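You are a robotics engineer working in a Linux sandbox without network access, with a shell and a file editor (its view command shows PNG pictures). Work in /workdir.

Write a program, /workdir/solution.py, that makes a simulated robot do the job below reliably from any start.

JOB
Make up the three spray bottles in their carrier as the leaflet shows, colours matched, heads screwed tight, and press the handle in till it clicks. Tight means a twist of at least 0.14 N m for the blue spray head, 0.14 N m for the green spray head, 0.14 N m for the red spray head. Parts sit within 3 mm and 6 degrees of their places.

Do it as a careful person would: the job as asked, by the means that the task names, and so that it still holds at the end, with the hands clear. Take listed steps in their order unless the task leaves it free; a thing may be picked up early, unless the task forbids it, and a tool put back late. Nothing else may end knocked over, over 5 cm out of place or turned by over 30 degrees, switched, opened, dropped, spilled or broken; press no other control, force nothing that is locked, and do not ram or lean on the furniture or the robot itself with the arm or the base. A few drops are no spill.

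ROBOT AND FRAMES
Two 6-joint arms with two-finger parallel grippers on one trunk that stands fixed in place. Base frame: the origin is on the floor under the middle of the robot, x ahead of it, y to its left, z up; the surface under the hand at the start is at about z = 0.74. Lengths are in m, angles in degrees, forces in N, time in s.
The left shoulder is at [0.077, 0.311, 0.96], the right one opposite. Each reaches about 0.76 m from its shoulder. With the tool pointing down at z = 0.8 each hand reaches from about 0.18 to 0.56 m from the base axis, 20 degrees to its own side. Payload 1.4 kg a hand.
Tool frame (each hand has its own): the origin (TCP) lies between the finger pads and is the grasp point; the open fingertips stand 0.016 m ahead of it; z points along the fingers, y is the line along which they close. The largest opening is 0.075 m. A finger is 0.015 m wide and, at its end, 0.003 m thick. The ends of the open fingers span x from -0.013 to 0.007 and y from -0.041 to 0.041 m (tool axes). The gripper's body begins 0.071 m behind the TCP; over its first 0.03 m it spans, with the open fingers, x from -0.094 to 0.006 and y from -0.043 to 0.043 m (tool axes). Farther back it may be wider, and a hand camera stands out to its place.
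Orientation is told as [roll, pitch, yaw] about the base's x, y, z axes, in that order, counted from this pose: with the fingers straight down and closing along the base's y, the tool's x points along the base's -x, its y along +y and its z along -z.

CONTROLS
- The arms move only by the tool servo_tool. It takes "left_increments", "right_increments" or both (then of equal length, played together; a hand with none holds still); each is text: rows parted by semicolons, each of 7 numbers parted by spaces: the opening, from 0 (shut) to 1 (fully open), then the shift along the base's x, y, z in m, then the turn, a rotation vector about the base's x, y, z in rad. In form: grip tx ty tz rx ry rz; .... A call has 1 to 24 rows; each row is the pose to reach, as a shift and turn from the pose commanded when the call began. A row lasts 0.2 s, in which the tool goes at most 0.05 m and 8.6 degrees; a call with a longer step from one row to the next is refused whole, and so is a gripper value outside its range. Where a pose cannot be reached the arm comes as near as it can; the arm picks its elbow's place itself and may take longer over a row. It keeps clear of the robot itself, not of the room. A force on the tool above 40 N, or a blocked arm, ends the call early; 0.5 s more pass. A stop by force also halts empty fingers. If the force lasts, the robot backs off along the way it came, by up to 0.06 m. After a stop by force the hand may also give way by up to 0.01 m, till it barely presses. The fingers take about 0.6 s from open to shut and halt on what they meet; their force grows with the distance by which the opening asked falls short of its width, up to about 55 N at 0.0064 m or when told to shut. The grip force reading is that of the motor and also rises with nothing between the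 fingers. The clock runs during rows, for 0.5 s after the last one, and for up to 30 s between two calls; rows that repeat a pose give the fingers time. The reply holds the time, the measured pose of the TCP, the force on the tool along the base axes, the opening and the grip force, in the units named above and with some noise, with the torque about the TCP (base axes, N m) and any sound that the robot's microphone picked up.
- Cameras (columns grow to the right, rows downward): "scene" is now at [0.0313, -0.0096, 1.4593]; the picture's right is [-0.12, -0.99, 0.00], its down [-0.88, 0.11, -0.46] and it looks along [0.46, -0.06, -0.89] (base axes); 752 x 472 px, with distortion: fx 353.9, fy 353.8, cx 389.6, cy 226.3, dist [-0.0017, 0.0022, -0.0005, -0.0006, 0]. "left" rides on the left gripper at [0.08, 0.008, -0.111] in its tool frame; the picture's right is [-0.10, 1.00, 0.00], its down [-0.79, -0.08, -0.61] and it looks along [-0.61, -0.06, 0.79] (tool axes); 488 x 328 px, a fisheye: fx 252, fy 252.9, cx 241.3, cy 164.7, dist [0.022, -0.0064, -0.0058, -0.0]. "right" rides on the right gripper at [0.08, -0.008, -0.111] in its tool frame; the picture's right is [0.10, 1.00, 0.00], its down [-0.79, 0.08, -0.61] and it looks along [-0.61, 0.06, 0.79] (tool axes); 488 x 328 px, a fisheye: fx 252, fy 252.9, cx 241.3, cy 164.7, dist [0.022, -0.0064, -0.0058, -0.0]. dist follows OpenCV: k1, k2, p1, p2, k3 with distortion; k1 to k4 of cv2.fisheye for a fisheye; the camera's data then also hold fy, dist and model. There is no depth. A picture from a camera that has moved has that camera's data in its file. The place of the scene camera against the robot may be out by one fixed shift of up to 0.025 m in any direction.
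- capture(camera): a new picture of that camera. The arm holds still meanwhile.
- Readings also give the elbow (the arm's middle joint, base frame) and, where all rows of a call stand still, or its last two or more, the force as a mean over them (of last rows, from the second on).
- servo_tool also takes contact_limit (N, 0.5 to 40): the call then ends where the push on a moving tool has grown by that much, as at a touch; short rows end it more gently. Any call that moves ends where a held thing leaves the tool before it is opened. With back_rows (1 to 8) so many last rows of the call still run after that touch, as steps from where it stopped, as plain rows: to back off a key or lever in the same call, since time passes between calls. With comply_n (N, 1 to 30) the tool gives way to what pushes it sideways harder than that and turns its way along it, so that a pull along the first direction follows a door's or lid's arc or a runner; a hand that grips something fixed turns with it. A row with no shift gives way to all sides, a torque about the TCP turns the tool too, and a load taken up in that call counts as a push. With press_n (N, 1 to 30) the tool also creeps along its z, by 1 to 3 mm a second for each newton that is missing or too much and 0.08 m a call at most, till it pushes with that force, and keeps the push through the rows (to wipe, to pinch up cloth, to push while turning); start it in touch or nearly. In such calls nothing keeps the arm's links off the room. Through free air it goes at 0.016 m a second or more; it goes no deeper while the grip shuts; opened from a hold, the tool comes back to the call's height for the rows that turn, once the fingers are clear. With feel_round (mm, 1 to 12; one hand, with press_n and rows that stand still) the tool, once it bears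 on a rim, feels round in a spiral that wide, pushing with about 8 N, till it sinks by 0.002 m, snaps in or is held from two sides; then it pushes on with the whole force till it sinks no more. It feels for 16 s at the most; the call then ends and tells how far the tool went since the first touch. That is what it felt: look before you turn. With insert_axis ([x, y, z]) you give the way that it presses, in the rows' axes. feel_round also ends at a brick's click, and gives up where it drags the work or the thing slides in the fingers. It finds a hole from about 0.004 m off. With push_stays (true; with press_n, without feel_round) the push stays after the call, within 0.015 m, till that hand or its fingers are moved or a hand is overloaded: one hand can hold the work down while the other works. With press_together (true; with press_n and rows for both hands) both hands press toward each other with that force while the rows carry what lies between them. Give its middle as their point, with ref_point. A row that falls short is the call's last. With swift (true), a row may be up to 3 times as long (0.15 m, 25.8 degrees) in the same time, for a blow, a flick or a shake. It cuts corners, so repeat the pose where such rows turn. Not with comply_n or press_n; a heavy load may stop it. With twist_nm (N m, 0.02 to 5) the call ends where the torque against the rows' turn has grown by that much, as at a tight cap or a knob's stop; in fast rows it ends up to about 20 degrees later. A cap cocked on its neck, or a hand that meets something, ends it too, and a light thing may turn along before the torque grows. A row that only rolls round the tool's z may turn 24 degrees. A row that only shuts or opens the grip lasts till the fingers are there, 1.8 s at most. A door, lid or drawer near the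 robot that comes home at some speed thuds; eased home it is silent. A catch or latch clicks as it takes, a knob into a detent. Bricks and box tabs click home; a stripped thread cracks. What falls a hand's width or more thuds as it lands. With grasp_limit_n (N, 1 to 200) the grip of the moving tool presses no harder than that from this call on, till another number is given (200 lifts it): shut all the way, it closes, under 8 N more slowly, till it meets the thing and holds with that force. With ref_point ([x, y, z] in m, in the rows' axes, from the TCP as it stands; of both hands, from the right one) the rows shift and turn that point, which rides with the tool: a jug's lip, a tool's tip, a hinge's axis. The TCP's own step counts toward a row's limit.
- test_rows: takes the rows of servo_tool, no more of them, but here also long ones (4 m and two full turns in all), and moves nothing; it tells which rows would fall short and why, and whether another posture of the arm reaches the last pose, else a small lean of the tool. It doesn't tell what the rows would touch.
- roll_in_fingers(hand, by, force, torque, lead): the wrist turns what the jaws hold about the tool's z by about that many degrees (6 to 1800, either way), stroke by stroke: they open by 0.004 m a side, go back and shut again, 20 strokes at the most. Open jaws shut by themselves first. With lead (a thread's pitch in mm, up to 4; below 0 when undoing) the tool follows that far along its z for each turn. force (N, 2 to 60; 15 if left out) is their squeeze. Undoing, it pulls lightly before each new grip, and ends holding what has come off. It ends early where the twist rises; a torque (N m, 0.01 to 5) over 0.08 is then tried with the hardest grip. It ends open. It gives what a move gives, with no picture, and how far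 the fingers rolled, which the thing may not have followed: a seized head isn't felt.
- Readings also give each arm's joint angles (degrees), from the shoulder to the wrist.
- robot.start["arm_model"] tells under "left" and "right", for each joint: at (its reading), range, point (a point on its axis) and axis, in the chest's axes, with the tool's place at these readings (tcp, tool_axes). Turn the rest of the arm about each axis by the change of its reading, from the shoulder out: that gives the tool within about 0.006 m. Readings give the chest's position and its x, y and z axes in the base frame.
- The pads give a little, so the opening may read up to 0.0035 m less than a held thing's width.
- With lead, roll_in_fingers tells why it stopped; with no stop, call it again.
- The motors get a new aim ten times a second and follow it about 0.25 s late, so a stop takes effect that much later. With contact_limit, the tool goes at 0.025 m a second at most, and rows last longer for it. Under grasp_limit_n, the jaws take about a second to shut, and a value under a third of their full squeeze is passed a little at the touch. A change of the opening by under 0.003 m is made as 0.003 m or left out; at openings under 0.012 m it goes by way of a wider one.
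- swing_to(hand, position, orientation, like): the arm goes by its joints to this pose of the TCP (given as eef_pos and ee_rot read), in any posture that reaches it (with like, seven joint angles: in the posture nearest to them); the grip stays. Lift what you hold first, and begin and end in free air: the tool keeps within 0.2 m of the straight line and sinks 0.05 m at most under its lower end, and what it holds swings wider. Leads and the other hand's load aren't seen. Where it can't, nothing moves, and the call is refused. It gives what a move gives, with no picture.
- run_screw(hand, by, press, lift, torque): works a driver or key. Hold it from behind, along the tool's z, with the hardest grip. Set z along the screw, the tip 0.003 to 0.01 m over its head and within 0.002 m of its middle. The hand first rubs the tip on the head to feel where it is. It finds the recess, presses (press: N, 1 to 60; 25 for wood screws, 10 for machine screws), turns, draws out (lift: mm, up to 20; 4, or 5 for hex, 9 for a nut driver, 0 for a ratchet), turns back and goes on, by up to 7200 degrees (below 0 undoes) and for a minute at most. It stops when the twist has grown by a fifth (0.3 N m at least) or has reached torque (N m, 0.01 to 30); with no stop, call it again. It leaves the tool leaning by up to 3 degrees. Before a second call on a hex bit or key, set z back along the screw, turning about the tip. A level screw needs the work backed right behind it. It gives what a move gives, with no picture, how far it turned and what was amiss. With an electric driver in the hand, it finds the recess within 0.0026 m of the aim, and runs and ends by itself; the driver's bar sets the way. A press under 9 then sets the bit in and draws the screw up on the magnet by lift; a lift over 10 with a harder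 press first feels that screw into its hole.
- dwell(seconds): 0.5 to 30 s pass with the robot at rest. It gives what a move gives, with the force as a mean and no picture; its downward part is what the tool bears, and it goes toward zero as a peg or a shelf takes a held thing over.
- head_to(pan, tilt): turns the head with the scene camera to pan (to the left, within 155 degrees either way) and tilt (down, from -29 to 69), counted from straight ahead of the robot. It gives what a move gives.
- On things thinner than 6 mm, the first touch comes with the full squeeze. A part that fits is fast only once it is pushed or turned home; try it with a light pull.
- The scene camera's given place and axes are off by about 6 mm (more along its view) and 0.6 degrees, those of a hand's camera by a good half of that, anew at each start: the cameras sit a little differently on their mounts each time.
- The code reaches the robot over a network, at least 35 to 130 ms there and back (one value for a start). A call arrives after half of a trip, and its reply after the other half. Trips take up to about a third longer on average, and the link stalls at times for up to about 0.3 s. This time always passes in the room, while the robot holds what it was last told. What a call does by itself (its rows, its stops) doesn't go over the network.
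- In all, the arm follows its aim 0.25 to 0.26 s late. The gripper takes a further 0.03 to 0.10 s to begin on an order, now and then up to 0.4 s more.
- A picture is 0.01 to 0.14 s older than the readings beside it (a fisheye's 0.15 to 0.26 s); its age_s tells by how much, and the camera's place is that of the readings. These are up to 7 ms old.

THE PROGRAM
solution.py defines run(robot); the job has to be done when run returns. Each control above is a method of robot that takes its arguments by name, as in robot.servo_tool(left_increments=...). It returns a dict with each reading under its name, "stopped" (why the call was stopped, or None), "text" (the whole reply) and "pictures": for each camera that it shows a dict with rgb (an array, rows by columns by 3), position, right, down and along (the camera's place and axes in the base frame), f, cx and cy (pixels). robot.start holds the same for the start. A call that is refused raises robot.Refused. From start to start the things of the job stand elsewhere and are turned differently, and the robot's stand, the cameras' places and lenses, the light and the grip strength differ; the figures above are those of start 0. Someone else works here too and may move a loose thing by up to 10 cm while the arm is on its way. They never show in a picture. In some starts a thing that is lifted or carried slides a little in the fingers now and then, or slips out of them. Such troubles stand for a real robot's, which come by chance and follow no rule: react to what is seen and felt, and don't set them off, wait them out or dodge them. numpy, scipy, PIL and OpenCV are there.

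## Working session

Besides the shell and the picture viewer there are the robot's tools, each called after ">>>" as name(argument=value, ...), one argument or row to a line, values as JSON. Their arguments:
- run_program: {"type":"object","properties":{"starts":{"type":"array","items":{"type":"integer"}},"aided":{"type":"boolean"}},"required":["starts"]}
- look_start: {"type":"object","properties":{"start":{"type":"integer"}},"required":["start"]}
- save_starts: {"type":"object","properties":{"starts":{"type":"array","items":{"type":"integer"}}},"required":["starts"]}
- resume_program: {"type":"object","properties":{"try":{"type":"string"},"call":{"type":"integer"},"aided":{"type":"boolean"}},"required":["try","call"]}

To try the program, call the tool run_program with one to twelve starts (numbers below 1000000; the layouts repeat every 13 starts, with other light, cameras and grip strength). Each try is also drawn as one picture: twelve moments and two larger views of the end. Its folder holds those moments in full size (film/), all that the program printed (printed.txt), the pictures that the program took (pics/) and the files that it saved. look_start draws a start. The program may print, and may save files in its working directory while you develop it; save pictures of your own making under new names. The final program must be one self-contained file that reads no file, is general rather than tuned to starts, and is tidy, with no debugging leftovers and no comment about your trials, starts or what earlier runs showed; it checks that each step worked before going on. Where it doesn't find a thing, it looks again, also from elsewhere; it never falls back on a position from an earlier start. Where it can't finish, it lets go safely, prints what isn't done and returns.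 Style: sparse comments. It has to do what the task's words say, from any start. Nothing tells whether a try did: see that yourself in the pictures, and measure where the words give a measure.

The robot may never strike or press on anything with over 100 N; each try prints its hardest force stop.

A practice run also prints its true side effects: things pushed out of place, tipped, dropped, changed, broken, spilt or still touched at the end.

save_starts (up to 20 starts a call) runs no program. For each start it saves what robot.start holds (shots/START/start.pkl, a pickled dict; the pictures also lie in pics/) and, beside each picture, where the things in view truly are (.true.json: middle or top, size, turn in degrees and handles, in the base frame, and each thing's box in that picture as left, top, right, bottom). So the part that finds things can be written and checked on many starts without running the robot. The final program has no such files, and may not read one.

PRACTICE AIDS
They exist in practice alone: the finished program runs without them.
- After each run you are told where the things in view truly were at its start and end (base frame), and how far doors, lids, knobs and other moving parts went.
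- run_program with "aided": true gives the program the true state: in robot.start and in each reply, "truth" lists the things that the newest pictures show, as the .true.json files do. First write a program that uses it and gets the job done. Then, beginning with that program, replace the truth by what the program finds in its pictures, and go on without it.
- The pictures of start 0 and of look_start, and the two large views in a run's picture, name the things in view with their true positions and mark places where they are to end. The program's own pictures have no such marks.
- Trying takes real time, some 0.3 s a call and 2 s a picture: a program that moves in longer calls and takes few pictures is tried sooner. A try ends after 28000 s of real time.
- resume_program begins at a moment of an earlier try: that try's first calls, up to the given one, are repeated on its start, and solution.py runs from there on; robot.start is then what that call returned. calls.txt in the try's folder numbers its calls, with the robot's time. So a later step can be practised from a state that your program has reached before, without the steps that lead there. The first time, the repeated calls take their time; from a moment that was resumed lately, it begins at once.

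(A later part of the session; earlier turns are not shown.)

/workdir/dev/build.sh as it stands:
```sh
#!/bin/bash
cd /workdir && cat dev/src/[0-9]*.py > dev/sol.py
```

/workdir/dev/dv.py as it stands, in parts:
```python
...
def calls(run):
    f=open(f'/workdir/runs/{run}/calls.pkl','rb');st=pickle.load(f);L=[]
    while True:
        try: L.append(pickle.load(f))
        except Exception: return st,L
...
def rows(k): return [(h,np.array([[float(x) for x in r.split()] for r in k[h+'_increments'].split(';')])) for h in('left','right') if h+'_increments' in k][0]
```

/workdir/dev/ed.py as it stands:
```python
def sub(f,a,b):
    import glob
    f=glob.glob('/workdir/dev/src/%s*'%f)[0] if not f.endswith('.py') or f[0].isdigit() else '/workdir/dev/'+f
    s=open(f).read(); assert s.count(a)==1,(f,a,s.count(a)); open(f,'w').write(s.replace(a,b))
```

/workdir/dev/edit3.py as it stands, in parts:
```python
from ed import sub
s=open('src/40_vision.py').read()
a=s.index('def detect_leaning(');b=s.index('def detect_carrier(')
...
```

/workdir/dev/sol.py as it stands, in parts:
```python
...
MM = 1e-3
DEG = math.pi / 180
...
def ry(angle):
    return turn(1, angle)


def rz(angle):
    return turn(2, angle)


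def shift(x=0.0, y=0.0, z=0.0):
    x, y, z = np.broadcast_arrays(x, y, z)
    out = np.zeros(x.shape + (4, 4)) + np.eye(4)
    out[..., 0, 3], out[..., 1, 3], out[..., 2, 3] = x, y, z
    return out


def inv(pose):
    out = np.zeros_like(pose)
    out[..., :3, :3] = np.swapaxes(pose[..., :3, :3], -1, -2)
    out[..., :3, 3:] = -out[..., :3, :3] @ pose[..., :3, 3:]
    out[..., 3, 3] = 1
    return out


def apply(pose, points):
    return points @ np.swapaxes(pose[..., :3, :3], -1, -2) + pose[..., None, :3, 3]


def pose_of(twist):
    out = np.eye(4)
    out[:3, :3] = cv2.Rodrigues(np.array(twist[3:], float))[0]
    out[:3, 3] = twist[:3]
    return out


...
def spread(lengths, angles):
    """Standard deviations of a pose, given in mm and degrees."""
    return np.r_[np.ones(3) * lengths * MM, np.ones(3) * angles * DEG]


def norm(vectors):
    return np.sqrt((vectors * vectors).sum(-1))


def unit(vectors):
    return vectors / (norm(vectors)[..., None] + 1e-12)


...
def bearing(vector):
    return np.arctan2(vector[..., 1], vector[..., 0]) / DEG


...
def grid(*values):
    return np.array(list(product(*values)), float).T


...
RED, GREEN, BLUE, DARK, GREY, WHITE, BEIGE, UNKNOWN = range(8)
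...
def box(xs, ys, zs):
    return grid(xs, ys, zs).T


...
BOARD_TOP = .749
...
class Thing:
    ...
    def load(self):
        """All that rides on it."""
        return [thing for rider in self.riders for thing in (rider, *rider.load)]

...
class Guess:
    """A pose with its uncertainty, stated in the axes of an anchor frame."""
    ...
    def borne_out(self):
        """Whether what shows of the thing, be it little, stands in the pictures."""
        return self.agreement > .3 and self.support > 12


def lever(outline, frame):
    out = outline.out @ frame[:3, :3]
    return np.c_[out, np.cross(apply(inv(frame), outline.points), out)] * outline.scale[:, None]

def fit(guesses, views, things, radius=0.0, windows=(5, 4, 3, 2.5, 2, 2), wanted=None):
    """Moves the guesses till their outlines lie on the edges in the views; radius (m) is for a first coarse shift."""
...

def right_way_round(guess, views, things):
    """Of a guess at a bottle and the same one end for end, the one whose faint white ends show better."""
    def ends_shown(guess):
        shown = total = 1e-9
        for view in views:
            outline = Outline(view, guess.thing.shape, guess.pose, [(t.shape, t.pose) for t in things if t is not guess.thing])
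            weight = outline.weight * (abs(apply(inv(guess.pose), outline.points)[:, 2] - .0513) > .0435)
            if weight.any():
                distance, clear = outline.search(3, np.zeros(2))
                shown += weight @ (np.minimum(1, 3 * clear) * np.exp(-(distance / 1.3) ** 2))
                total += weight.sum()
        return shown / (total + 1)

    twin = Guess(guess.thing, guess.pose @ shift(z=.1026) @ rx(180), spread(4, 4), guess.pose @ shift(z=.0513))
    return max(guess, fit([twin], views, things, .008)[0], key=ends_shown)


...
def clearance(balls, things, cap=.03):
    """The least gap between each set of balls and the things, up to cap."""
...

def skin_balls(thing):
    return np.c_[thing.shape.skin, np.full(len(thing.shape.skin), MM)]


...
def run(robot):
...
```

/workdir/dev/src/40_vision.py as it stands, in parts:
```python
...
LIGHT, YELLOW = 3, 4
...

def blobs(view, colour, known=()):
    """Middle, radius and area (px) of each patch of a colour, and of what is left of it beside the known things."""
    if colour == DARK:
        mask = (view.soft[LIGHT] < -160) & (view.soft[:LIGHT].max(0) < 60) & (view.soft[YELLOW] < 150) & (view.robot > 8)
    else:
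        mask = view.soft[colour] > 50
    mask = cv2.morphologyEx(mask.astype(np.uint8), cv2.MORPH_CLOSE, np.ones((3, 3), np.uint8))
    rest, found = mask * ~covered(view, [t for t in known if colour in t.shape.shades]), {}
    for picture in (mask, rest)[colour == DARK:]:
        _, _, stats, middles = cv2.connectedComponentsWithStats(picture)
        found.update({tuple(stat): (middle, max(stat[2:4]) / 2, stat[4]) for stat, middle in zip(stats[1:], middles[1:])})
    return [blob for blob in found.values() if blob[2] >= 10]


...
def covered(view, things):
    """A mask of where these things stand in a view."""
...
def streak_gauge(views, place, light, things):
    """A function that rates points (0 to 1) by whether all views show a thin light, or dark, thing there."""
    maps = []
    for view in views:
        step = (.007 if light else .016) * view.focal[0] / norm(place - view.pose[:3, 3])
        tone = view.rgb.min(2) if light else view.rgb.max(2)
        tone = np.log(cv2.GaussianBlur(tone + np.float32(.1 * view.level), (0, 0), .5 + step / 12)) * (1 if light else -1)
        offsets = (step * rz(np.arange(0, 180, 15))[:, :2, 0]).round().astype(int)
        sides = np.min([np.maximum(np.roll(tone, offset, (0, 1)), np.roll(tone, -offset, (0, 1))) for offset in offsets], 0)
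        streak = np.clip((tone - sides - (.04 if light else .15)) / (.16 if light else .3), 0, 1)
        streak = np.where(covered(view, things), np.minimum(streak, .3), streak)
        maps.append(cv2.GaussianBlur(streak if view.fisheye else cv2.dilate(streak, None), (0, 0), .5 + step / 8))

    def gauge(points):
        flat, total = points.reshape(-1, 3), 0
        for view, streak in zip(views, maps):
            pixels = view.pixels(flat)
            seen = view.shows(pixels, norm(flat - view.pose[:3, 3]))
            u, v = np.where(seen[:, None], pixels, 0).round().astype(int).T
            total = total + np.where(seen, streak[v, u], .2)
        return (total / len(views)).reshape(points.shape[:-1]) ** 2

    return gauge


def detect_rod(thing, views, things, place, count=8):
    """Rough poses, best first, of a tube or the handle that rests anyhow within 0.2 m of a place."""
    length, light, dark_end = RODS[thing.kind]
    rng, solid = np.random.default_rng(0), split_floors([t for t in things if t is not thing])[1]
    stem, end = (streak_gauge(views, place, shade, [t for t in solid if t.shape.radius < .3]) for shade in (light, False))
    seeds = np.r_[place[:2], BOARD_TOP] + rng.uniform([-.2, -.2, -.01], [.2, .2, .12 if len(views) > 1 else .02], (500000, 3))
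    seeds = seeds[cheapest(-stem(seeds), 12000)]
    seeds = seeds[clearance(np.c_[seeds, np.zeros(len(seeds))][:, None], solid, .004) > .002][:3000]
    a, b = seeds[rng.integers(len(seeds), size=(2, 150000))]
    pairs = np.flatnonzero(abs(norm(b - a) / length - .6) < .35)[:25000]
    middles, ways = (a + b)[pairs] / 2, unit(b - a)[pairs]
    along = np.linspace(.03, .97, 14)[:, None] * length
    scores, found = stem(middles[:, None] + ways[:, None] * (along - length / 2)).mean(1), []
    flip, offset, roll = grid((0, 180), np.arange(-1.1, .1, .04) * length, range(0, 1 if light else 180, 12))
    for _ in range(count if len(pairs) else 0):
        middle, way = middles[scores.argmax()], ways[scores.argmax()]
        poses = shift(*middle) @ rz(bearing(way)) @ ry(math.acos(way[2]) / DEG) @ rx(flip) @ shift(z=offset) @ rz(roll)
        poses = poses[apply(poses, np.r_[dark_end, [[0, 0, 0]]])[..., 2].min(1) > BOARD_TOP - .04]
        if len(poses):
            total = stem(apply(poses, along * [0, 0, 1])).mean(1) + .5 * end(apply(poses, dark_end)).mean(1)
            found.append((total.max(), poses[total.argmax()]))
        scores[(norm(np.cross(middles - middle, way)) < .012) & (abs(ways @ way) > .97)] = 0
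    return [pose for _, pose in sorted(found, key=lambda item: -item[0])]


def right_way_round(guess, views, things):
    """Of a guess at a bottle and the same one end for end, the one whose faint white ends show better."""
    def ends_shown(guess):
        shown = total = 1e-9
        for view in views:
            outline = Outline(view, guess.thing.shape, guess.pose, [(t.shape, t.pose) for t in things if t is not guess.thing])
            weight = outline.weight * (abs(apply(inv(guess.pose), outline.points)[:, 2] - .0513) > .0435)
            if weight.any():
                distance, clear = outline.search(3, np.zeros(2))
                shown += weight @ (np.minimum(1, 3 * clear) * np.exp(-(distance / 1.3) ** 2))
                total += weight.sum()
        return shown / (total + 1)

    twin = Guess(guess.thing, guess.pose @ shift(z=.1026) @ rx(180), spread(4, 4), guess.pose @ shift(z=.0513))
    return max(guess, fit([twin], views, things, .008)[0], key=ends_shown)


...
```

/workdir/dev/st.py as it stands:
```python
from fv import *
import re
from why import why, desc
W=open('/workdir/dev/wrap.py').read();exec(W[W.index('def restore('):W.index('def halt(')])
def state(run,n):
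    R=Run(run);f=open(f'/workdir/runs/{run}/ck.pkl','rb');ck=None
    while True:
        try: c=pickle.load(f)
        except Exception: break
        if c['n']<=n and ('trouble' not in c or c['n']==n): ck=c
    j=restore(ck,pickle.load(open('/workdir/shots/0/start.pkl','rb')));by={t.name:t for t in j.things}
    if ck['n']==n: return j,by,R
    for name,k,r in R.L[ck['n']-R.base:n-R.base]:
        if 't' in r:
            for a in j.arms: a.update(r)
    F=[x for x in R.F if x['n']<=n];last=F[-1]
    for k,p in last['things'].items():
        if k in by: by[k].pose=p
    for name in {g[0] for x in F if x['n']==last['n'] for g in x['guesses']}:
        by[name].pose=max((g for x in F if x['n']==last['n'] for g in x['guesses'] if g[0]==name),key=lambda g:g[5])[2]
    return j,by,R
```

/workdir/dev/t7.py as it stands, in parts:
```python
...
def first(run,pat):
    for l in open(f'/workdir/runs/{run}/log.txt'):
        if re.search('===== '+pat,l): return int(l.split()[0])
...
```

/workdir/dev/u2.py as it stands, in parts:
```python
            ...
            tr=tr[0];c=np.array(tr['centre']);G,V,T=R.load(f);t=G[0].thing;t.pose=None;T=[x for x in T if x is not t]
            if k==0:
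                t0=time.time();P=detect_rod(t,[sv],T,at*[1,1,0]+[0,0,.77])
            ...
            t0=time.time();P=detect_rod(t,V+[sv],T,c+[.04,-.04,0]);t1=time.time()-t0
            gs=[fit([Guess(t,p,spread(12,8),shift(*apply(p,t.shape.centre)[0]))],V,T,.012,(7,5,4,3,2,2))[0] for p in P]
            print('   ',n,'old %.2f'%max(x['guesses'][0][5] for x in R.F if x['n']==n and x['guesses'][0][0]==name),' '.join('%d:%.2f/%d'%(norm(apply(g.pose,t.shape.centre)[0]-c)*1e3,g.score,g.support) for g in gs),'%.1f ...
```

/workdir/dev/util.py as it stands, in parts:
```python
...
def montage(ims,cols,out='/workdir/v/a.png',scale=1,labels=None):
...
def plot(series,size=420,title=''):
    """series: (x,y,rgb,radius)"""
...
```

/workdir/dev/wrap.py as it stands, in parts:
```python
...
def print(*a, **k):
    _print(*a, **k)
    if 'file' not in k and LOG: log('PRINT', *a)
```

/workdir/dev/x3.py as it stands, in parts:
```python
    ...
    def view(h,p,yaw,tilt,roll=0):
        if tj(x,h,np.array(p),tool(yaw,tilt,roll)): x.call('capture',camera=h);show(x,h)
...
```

View /workdir/v/a.png

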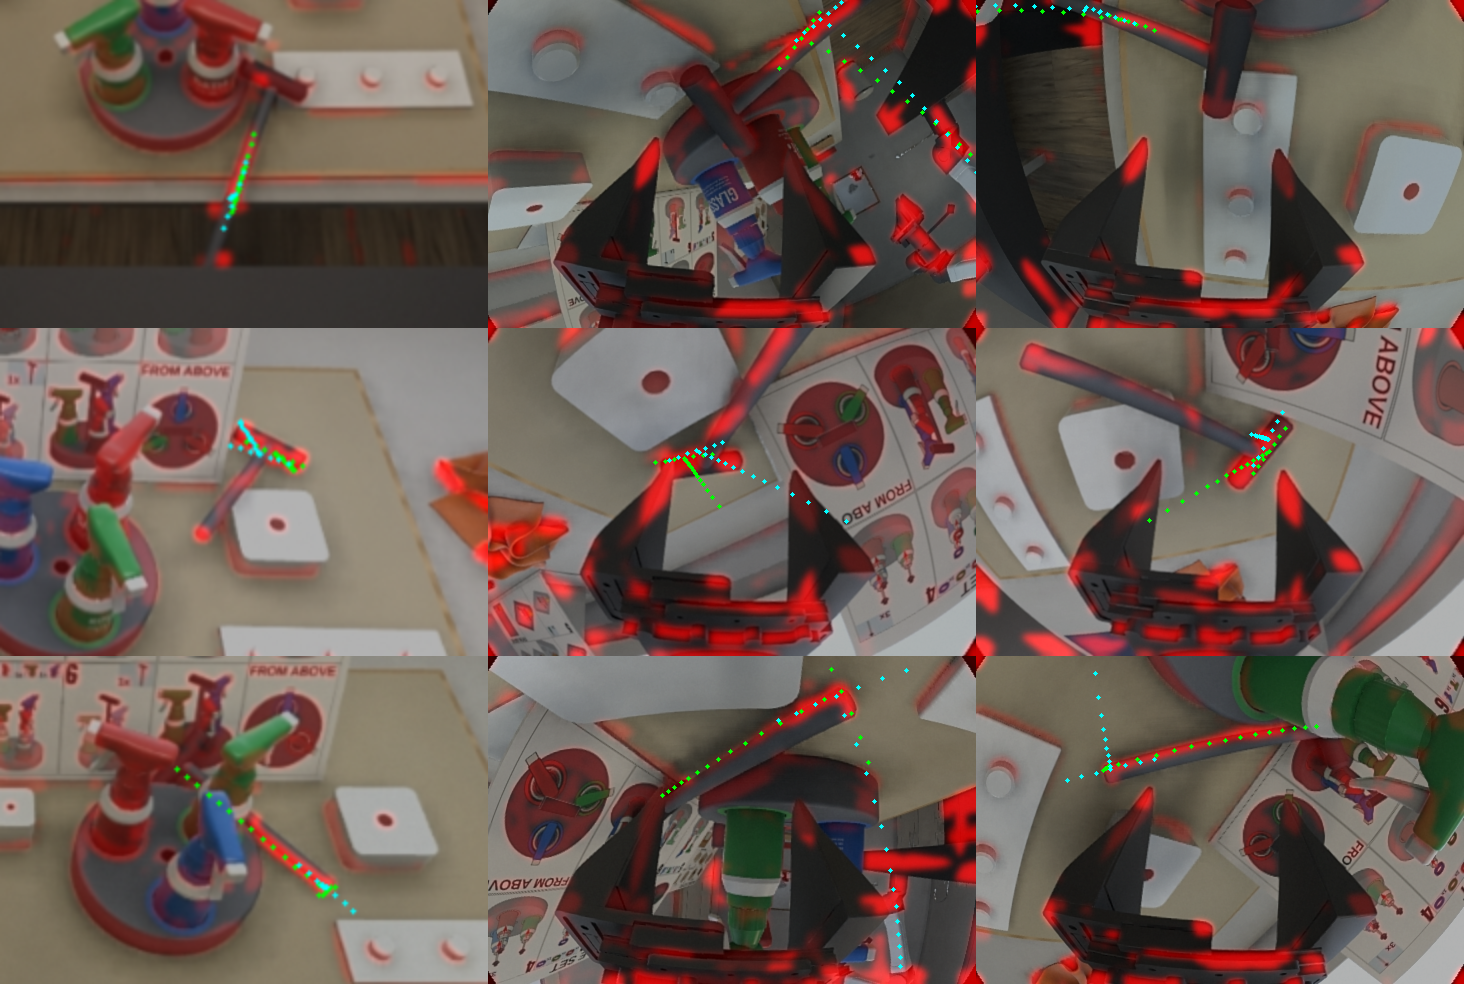

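```bash
cd /workdir/dev; cat > /tmp/e.py <<'E'
from ed import sub
sub('40','''        streak = np.where(covered(view, things), np.minimum(streak, .3), streak)
''','''        streak = np.where(covered(view, things), np.minimum(streak, .3), streak)
        if not light:
            streak = dark_mask(view, -90) * (.5 + .5 * streak)
''')
sub('40','''def blobs(view, colour, known=()):
    """Middle, radius and area (px) of each patch of a colour, and of what is left of it beside the known things."""
    if colour == DARK:
        mask = (view.soft[LIGHT] < -160) & (view.soft[:LIGHT].max(0) < 60) & (view.soft[YELLOW] < 150) & (view.robot > 8)
    else:
        mask = view.soft[colour] > 50
''','''def dark_mask(view, limit):
    return (view.soft[LIGHT] < limit) & (view.soft[:LIGHT].max(0) < 60) & (view.soft[YELLOW] < 150) & (view.robot > 8)


def blobs(view, colour, known=()):
    """Middle, radius and area (px) of each patch of a colour, and of what is left of it beside the known things."""
    mask = dark_mask(view, -160) if colour == DARK else view.soft[colour] > 50
''')
sub('40','''        flat, total = points.reshape(-1, 3), 0''','''        flat, total = points.reshape(-1, 3), 1''')
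sub('40','''            total = total + np.where(seen, streak[v, u], .2)
        return (total / len(views)).reshape(points.shape[:-1]) ** 2
''','''            total = total * (.08 + np.where(seen, streak[v, u], .3))
        return total.reshape(points.shape[:-1]) ** (1.5 / len(views))
''')
s=open('src/40_vision.py').read()
a=s.index('    flip, offset, roll = grid');b=s.index('def right_way_round')
s=s[:a]+'''    offset, roll = grid(np.arange(-1.1, .1, .04) * length, range(0, 1 if light else 180, 12))
    bones = np.r_[along * [0, 0, 1], dark_end]
    for _ in range(10 if len(pairs) else 0):
        middle, way = middles[scores.argmax()], ways[scores.argmax()]
        scores[(norm(np.cross(middles - middle, way)) < .01) & (abs(ways @ way) > .98)] = 0
        for axis in (way, -way):
            poses = shift(*middle) @ rz(bearing(axis)) @ ry(math.acos(axis[2]) / DEG) @ shift(z=offset) @ rz(roll)
            points = apply(poses, bones)
            total = stem(points[:, :len(along)]).mean(1) + .5 * end(points[:, len(along):]).mean(1)
            total -= .3 * stem(apply(poses, box((0,), (0,), (-.02, -.01)))).mean(1)
            total[(abs(points[..., 2].min(1) - BOARD_TOP - .01) > .05) | (clearance(as_balls(points), solid, .004) < -.004)] = 0
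            found.append((total.max(), poses[total.argmax()]))
    return [pose for score, pose in sorted(found, key=lambda item: -item[0])[:10] if score > .1]


'''+s[b:]
s=s.replace('clearance(np.c_[seeds, np.zeros(len(seeds))][:, None], solid','clearance(as_balls(seeds[:, None]), solid').replace('things, place, count=8)','things, place)')
s=s.replace("pairs = np.flatnonzero(abs(norm(b - a) / length - .6) < .35)[:25000]","pairs = np.flatnonzero((abs(norm(b - a) / length - .6) < .35) & (abs(unit(b - a)[:, 2]) < .9))[:25000]")
open('src/40_vision.py','w').write(s)
sub('50','''def skin_balls(thing):
    return np.c_[thing.shape.skin, np.full(len(thing.shape.skin), MM)]
''','''def as_balls(points):
    return np.concatenate([points, np.full_like(points[..., :1], MM)], -1)


def skin_balls(thing):
    return as_balls(thing.shape.skin)
''')
E
PYTHONPATH=. python /tmp/e.py; ./build.sh
OMP_NUM_THREADS=1 python u2.py 037_start{26,27,28,29,30,31} & OMP_NUM_THREADS=1 python u2.py 037_start{32,33,34,36,37,38} > /tmp/o2; wait; cat /tmp/o2
```

```text
037_start26 dip tube 2 tilt 113 scene only: [9, 3, 18, 45, 36, 3, 16, 21, 8, 27] 0.3s
    327 old 0.83 3:0.83/174 17:0.65/174 3:0.83/175 19:0.49/108 6:0.59/116 8:0.54/117 28:0.61/77 3:0.33/90 5:0.36/133 38:0.60/65 0.6s
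037_start27 handle tilt 98 scene only: [23, 38, 90, 32, 16, 29, 28, 45, 42, 7] 0.3s
    834 old 0.87 9:0.87/436 13:0.67/343 26:0.61/412 25:0.48/341 19:0.64/360 9:0.87/436 28:0.50/331 31:0.48/326 44:0.44/324 21:0.29/406 0.6s
037_start28 handle tilt 74 scene only: [58, 66, 39, 72, 63, 2, 58, 6, 1, 21] 0.3s
    837 old 0.25 8:0.45/383 13:0.49/307 47:0.17/478 45:0.18/396 71:0.21/434 10:0.66/432 12:0.35/380 52:0.21/416 57:0.28/465 41:0.15/485 0.7s
    842 old 0.27 8:0.57/297 10:0.41/273 9:0.35/258 102:0.11/139 21:0.31/231 3:0.34/222 8:0.57/297 14:0.30/301 103:0.02/101 12:0.26/179 0.6s
037_start29 dip tube 2 tilt 86 scene only: [37, 17, 35, 20, 11, 11, 30, 33, 52, 15] 0.2s
037_start30 dip tube 2 tilt 86 scene only: [39, 38, 43, 46, 39, 34, 36, 31, 44, 35] 0.2s
    348 old 0.61 49:0.28/112 34:0.56/75 71:0.27/129 114:0.52/78 19:0.61/97 39:0.30/50 41:0.40/77 46:0.37/94 51:0.37/97 33:0.42/111 0.5s
    375 old 0.91 4:0.90/202 4:0.91/202 4:0.91/202 4:0.91/203 28:0.70/87 4:0.91/202 5:0.91/197 4:0.71/163 11:0.57/149 10:0.52/184 0.5s
037_start31 dip tube 2 tilt 66 scene only: [26, 35, 40, 29, 26, 12, 10, 19, 28, 42] 0.2s
037_start32 dip tube 2 tilt 86 scene only: [28, 40, 16, 23, 34, 15, 12, 42, 24, 11] 0.3s
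    328 old 0.89 8:0.87/172 8:0.89/175 8:0.87/172 24:0.39/113 8:0.87/173 5:0.52/168 9:0.63/151 7:0.21/181 11:0.29/189 16:0.42/160 0.5s
037_start33 handle tilt 82 scene only: [93, 42, 76, 7, 49, 113, 100, 108, 22, 111] 0.3s
    944 old 0.24 6:0.40/410 18:0.37/269 15:0.32/420 18:0.33/327 13:0.44/392 15:0.44/391 65:0.33/441 24:0.26/402 75:0.33/375 12:0.40/346 0.7s
    953 old 0.52 10:0.24/303 11:0.25/309 16:0.31/284 17:0.33/245 31:0.26/332 17:0.27/327 21:0.23/335 27:0.22/193 9:0.19/354 21:0.39/294 0.7s
    962 old 0.57 20:0.50/346 17:0.43/310 22:0.37/396 14:0.23/327 21:0.26/378 27:0.38/402 31:0.50/457 30:0.23/407 28:0.53/342 17:0.41/340 0.6s
037_start34 dip tube 3 tilt 86 scene only: [10, 23, 17, 17, 17, 36, 37, 4, 1, 9] 0.2s
    385 old 0.78 11:0.79/163 11:0.79/163 24:0.35/76 16:0.66/114 37:0.57/131 14:0.50/131 4:0.39/99 12:0.20/129 3:0.59/123 45:0.13/63 0.5s
037_start36 handle tilt 105 scene only: [15, 25, 89, 83, 66, 82, 94, 64, 43, 73] 0.3s
    997 old 0.42 12:0.44/443 70:0.31/199 99:0.14/144 64:0.26/146 73:0.07/145 61:0.22/223 78:0.19/185 76:0.17/217 59:0.16/230 52:0.26/352 0.6s
037_start37 dip tube 3 tilt 86 scene only: [10, 7, 31, 44, 24, 15, 18, 20, 27, 32] 0.2s
    381 old 0.94 12:0.93/101 12:0.94/102 13:0.93/101 12:0.93/100 35:0.68/71 12:0.92/100 30:0.61/79 13:0.93/102 33:0.63/46 24:0.56/104 0.5s
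037_start38 dip tube 1 tilt 86 scene only: [28, 17, 11, 56, 11, 36, 2, 51, 17, 29] 0.2s
    308 old 0.86 20:0.86/154 25:0.85/140 21:0.83/131 18:0.86/153 23:0.80/121 10:0.68/176 18:0.86/153 8:0.67/132 23:0.86/150 14:0.74/132 0.5s
    317 old 0.86 14:0.86/151 12:0.64/118 14:0.86/150 14:0.86/149 23:0.83/124 6:0.58/140 12:0.63/116 10:0.65/117 1:0.50/124 10:0.64/117 0.5s
```

```bash
cd /workdir/dev; cat > /tmp/e.py <<'E'
from ed import sub
sub('40','''def right_way_round(''','''def polish(thing, poses, views, things):
    """Fits rough poses of a part, and then poses scattered round the best ones. Returns the guesses, best first."""
    rng, guesses, middle = np.random.default_rng(0), [], shift(*thing.shape.centre)
    for _ in range(4):
        guesses += [fit([Guess(thing, pose, spread(15, 10), pose @ middle)], views, things, .012, (10, 7, 5, 4, 3, 2, 2))[0]
                    for pose in poses]
        guesses.sort(key=lambda guess: -guess.evidence)
        nudges = [middle @ pose_of(rng.normal(size=6) * spread((4, 4, 12), (6, 6, 25))) @ inv(middle) for _ in range(12)]
        poses = [guess.pose @ nudge for guess, nudge in zip(guesses[:3] * 4, nudges)]
    return guesses


def right_way_round(''')
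sub('40','''        return self.agreement > .3 and self.support > 12
''','''        return self.agreement > .3 and self.support > 12

    @property
    def evidence(self):
        return (self.score - .2) * self.support ** .5
''')
E
PYTHONPATH=. python /tmp/e.py; ./build.sh
python - <<'E'
s=open('u2.py').read()
s=s.replace("gs=[fit([Guess(t,p,spread(12,8),shift(*apply(p,t.shape.centre)[0]))],V,T,.012,(7,5,4,3,2,2))[0] for p in P]","gs=polish(t,P,V,T)[:4];t1=time.time()-t0")
s=s.replace("            if k==0:","            if 0:").replace("print('   ',n,","print(run[-2:],name[:3],n,")
open('u2.py','w').write(s)
E
OMP_NUM_THREADS=1 python u2.py 037_start{26,27,28,29,30,31} & OMP_NUM_THREADS=1 python u2.py 037_start{32,33,34,36,37,38} > /tmp/o2; wait; cat /tmp/o2
```

```text
26 dip 327 old 0.83 3:0.83/175 3:0.83/175 3:0.83/175 3:0.83/175 1.6s
27 han 834 old 0.87 9:0.87/437 9:0.87/437 9:0.87/437 9:0.87/437 2.1s
28 han 837 old 0.25 10:0.65/434 10:0.64/437 10:0.64/436 9:0.62/443 2.3s
28 han 842 old 0.27 8:0.57/297 8:0.57/297 8:0.57/297 8:0.57/297 2.1s
30 dip 348 old 0.61 7:0.92/120 7:0.92/121 7:0.91/119 7:0.91/119 1.6s
30 dip 375 old 0.91 4:0.93/200 4:0.92/202 4:0.92/202 4:0.92/201 1.5s
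32 dip 328 old 0.89 8:0.89/174 8:0.89/174 8:0.89/175 8:0.88/175 1.5s
33 han 944 old 0.24 15:0.52/347 15:0.49/361 13:0.47/394 15:0.46/410 2.2s
33 han 953 old 0.52 7:0.42/364 12:0.44/307 13:0.42/327 20:0.42/304 2.0s
33 han 962 old 0.57 30:0.50/445 50:0.54/343 40:0.52/378 32:0.53/350 1.8s
34 dip 385 old 0.78 11:0.81/162 11:0.81/163 11:0.81/160 11:0.80/163 1.6s
36 han 997 old 0.42 5:0.76/468 5:0.75/468 5:0.75/468 5:0.75/468 1.7s
37 dip 381 old 0.94 12:0.94/102 12:0.94/102 12:0.94/102 12:0.94/102 1.6s
38 dip 308 old 0.86 22:0.87/151 22:0.87/152 20:0.87/152 22:0.87/153 1.5s
38 dip 317 old 0.86 14:0.87/148 14:0.87/150 13:0.87/148 14:0.86/150 1.5s
```

```bash
cd /workdir/dev; sed -n 138,296p src/55_grasps.py
```

```text
NO_WAY = (np.inf, None)


def cheapest(cost, count):
    order = np.argsort(cost)[:count]
    return order[np.isfinite(cost[order])]


def best_of(*options):
    return min(options, key=lambda option: option[0])


class Plan:
    """Chooses hands and grasps that take a part along one of its entry paths (path, waypoint, 4, 4)."""

    def __init__(self, cell, thing, entries=np.zeros((0, 1, 4, 4)), tolls=0):
        self.cell, self.thing, self.entries, self.tolls = cell, thing, entries, tolls
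        self.grasps, self.obstacles = GRASPS[thing.kind], cell.resting(thing)
        self.solids = split_floors(self.obstacles)[1]
        self.placing, self.direct_costs = {}, {}
        spins = len(self.grasps.spins)
        for arm in cell.arms:
            costs = [(self.path_costs(arm, self.grasps.poses[i], i, entries) + tolls).min(initial=np.inf)
                     if self.grasps.firm[i] else np.inf for i in range(0, len(self.grasps.poses), spins)]
            self.placing[arm] = np.repeat(costs, spins)

    def path_costs(self, arm, grip, index, paths):
        tools = paths[:, ::-1] @ grip
        return rate(arm, np.concatenate([tools, tools[:, :1] @ APPROACH[2]], 1), self.grasps.opening[index], self.obstacles)

    def pick_costs(self, arm, pose, indices=slice(None)):
        tools = pick_path(self.thing.kind, pose @ self.grasps.poses[indices])
        return rate(arm, tools, self.grasps.opening[indices], self.obstacles) + self.grasps.cost[indices]

    def alike(self, index):
        poses, width = self.grasps.poses, self.grasps.width
        return (norm(poses[:, :3, 2] - poses[index, :3, 2]) < .45) & (width == width[index])

    def pick(self, pose, deep=False):
        """The cheapest (cost, arm, grasp) to take the part where it rests; deep allows one more step on the way."""
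        costs = {arm: self.pick_costs(arm, pose) + self.cell.grudges(self.thing, arm) for arm in self.cell.arms}
        totals = {arm: cost + self.placing[arm] for arm, cost in costs.items()}
        best = best_of(*((total.min(), arm, total.argmin()) for arm, total in totals.items()))
        for _, (arm, cost) in product(range(4), costs.items()):
            index = cost.argmin()
            if cost[index] < best[0] and not (deep and best[0] < np.inf):
                onward = self.onward(arm, self.grasps.closed[index], index, best[0] - cost[index], deep)
                best = best_of(best, (cost[index] + onward[0], arm, index))
                cost[self.alike(index)] = np.inf
        return best

    def onward(self, arm, grip, index, limit=np.inf, deep=False):
        """The cheapest (cost, action, details) for a part in a hand; dearer ways than limit are not sought."""
        best, taker, width = NO_WAY, self.cell.other(arm), self.grasps.width[index]
        if self.grasps.firm[index] and len(self.entries):
            cost = self.path_costs(arm, grip, index, self.entries) + self.tolls
            best = (cost.min(), 'insert', self.entries[cost.argmin()])
        if min(limit, best[0]) > HAND_OVER_COST + 1:
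            best = best_of(best, self.hand_over(arm, grip, width, self.placing[taker]))
        if min(limit, best[0]) > PUT_DOWN_COST + (2 if self.thing.colour in COLOURS else 9):
            best = best_of(best, self.put_down(arm, grip, index, self.direct_cost, 24))
        if deep and best[0] == np.inf:
            best = self.put_down(arm, grip, index, lambda rest: self.pick(rest)[0], 5)
        values = np.zeros(len(self.grasps.poses))
        for _ in range(6 if deep and best[0] == np.inf else 0):
            cost, *relay = self.hand_over(arm, grip, width, values)
            if cost < best[0]:
                best = best_of(best, (cost + self.onward(taker, self.grasps.poses[relay[2]], relay[2])[0], *relay))
                values[self.alike(relay[2])] = np.inf
        return best

    def free_places(self, arm, count=4):
        """Places on the board that have room and lie well for an arm, with a cost for each."""
        places = apply(self.cell.bench, grid(np.arange(-.21, .03, .02), np.arange(-.34, .35, .02), [0]).T)
        room = clearance(np.c_[places + [0, 0, .004], np.zeros(len(places))][:, None], self.solids, .11)
        cost = (.11 - room) * 12 + abs(norm((places - arm.base)[:, :2]) - .38) * 6
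        cost[room < .04] = np.inf
        for _ in range(count):
            best = cost.argmin()
            if cost[best] < np.inf:
                yield places[best], cost[best]
                cost[norm(places - places[best]) < .08] = np.inf

    def put_down(self, arm, grip, index, cost_from, count):
        """The cheapest way on by a rest on the board; cost_from rates a resting pose, count of them at most."""
        stations, options, best = STATIONS[self.thing.kind], [], NO_WAY
        for place, toll in self.free_places(arm):
            paths = shift(z=[.04, 0]) @ (shift(*place) @ stations)[:, None]
            room = clearance(moved(paths, skin_balls(self.thing)), self.solids).min(1)
            costs = np.where(room > .012, self.path_costs(arm, grip, index, paths) + toll + PUT_DOWN_COST, np.inf)
            options += [(costs[i], paths[i]) for i in cheapest(costs, 1 if len(self.grasps.spins) > 1 else count // 2)]
        for cost, path in sorted(options, key=lambda option: option[0])[:count]:
            if cost + 1 < best[0]:
                best = best_of(best, (cost + cost_from(path[-1]), 'put down', path))
        return best

    def direct_cost(self, pose):
        if pose.tobytes() not in self.direct_costs:
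            able = {arm: np.flatnonzero(np.isfinite(cost)) for arm, cost in self.placing.items()}
            self.direct_costs[pose.tobytes()] = min(
                (self.pick_costs(arm, pose, some) + self.placing[arm][some]).min(initial=np.inf) for arm, some in able.items())
        return self.direct_costs[pose.tobytes()]

    def hands_apart(self, grip, width, indices):
        """Cost of taking the part by these grasps from a hand that holds it by grip."""
        grasps = self.grasps
        taking = moved(grasps.poses[indices, None] @ APPROACH[[0, 2]], hand_balls(grasps.opening[indices])[:, None])
        gap = separation(taking, moved(grip, hand_balls(width))).min(1)
        free = np.flatnonzero(gap > .003)
        leaving = moved(grip @ APPROACH[[0, 2]], hand_balls(width + .012)).reshape(-1, 4)
        holding = moved(grasps.poses[indices[free]], hand_balls(grasps.width[indices[free]]))
        gap[free] = np.minimum(gap[free], separation(holding, leaving))
        return np.where(gap > .003, 3 * np.exp(-np.maximum(gap, 0) / .005), np.inf)

    def hand_over(self, giver, grip, width, values):
        """The cheapest way on by the other hand, given what each of its grasps will cost from there on."""
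        taker, grasps = self.cell.other(giver), self.grasps
        value = values + grasps.cost + self.cell.grudges(self.thing, taker)
        indices = cheapest(value, 700)
        cost = value[indices] + self.hands_apart(grip, width, indices)
        indices, cost = indices[cheapest(cost, 150)], cost[cheapest(cost, 150)]
        meetings, ease = self.meetings(giver)
        meeting, lot = np.zeros((len(indices), 3), int), np.zeros((len(indices), 3))
        for i, index in enumerate(indices):
            freedom = taker.freedom(taker.solve(meetings @ (inv(grip) @ grasps.poses[index])))
            total = np.where(freedom > 6, ease + 1.5 * np.exp(-np.maximum(freedom, 0) / 12), np.inf)
            meeting[i] = np.argsort(total)[[0, 3, 12]]
            lot[i] = cost[i] + total[meeting[i]] + HAND_OVER_COST
        best = NO_WAY
        for flat in cheapest(lot.ravel(), 60):
            if lot.flat[flat] < best[0]:
                index, tool = indices[flat // 3], meetings[meeting.flat[flat]]
                best = best_of(best, (lot.flat[flat] + self.meeting_cost(giver, tool, grip, width, index), 'hand over', tool, index))
        return best

    def meetings(self, giver):
        """Tool poses over the board, between the arms, in which the giver may offer a part."""
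        places = grid((.3, .36, .42, .48), (-.07, 0, .07), (.9, .96, 1.02)).T
        room = clearance(np.c_[places, np.zeros(len(places))][:, None], self.obstacles, .12)
        short = np.maximum(-.22 - apply(inv(self.cell.bench), places)[:, 0], 0)
        cost = (.12 - room) * 30 + short * 20 + places @ [4, 0, 4] + abs(places[:, 1]) * 3
        chosen = np.argsort(cost)[[0, 1, 3, 6]]
        which, yaw, tilt, roll = grid(chosen, range(-60, 61, 15), range(0, 106, 15), range(-105, 106, 15))
        place = places[which.astype(int)]
        tools = shift(*place.T) @ rz(bearing(place - giver.base) + yaw) @ ry(-tilt) @ DOWN @ rz(roll)
        freedom = giver.freedom(giver.solve(tools))
        good = freedom > 8
        return tools[good], 1.5 * np.exp(-freedom[good] / 12) + cost[which.astype(int)][good] - cost.min()

    def meeting_cost(self, giver, tool, grip, width, index):
        taker, opening = self.cell.other(giver), self.grasps.opening[index]
        leaving, taking = tool @ APPROACH, tool @ inv(grip) @ self.grasps.poses[index] @ APPROACH
        cost = rate(giver, leaving[None], width + .012, self.obstacles)[0] + rate(taker, taking[None], opening, self.obstacles)[0]
        if cost < np.inf:
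            one, two = giver.balls(giver.solve(tool), width), taker.balls(taker.solve(taking[0]), opening)
            gap = min(separation(one[len(HAND):], two), separation(two[len(HAND):], one),
                      clearance(moved(tool @ inv(grip), skin_balls(self.thing)), self.obstacles))
            cost += 0 if gap > .028 else np.inf
        return cost
```

```bash
cd /workdir/dev; cat > u4.py <<'E'
from st import *
from util import plot
S=[];H=[];tot=off=0
for run in sys.argv[1:]:
    st,L=calls(run);f=open(f'/workdir/runs/{run}/ck.pkl','rb');pickle.load(f);B=inv(pickle.load(f)['bench']);last=st;P=[]
    for name,k,r in L:
        if name=='servo_tool':
            h,rw=rows(k)
            if rw[0,0]==0 and last[h+'_opening']>.003:
                p=np.array(last[h+'_eef_pos'])+rw[:,1:4];mv=norm(np.diff(np.vstack([last[h+'_eef_pos'],p]),axis=0))>.004
                P.append(p[mv])
        if 't' in r: last=r
    P=apply(B,np.vstack(P));S.append((-P[:,1],P[:,0],(200,0,0),1));H.append((-P[:,1],P[:,2],(0,0,200),1));tot+=len(P);off+=(P[:,0]<-.25).sum()
    print(run[-2:],len(P),'off %.2f'%(P[:,0]<-.25).mean(),'near %.2f'%(P[:,0]<-.2).mean(),'z50 %.2f z95 %.2f'%tuple(np.percentile(P[:,2],[50,95])),end=' | ')
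montage([plot(S,600),plot(H,600)],2)
E
python u4.py 037_start{26,27,28,30,32,33,34,36,37,38} 035_start{4,9}
```

```text
26 561 off 0.04 near 0.25 z50 0.21 z95 0.31 | 27 550 off 0.09 near 0.30 z50 0.19 z95 0.29 | 28 483 off 0.02 near 0.05 z50 0.19 z95 0.31 | 30 543 off 0.03 near 0.17 z50 0.18 z95 0.29 | 32 428 off 0.06 near 0.20 z50 0.18 z95 0.29 | 33 587 off 0.02 near 0.10 z50 0.19 z95 0.31 | 34 648 off 0.04 near 0.10 z50 0.20 z95 0.31 | 36 791 off 0.03 near 0.08 z50 0.19 z95 0.30 | 37 599 off 0.00 near 0.08 z50 0.19 z95 0.30 | 38 601 off 0.07 near 0.23 z50 0.20 z95 0.29 | t4 444 off 0.00 near 0.02 z50 0.30 z95 0.32 | t9 664 off 0.03 near 0.07 z50 0.16 z95 0.28 | 
```

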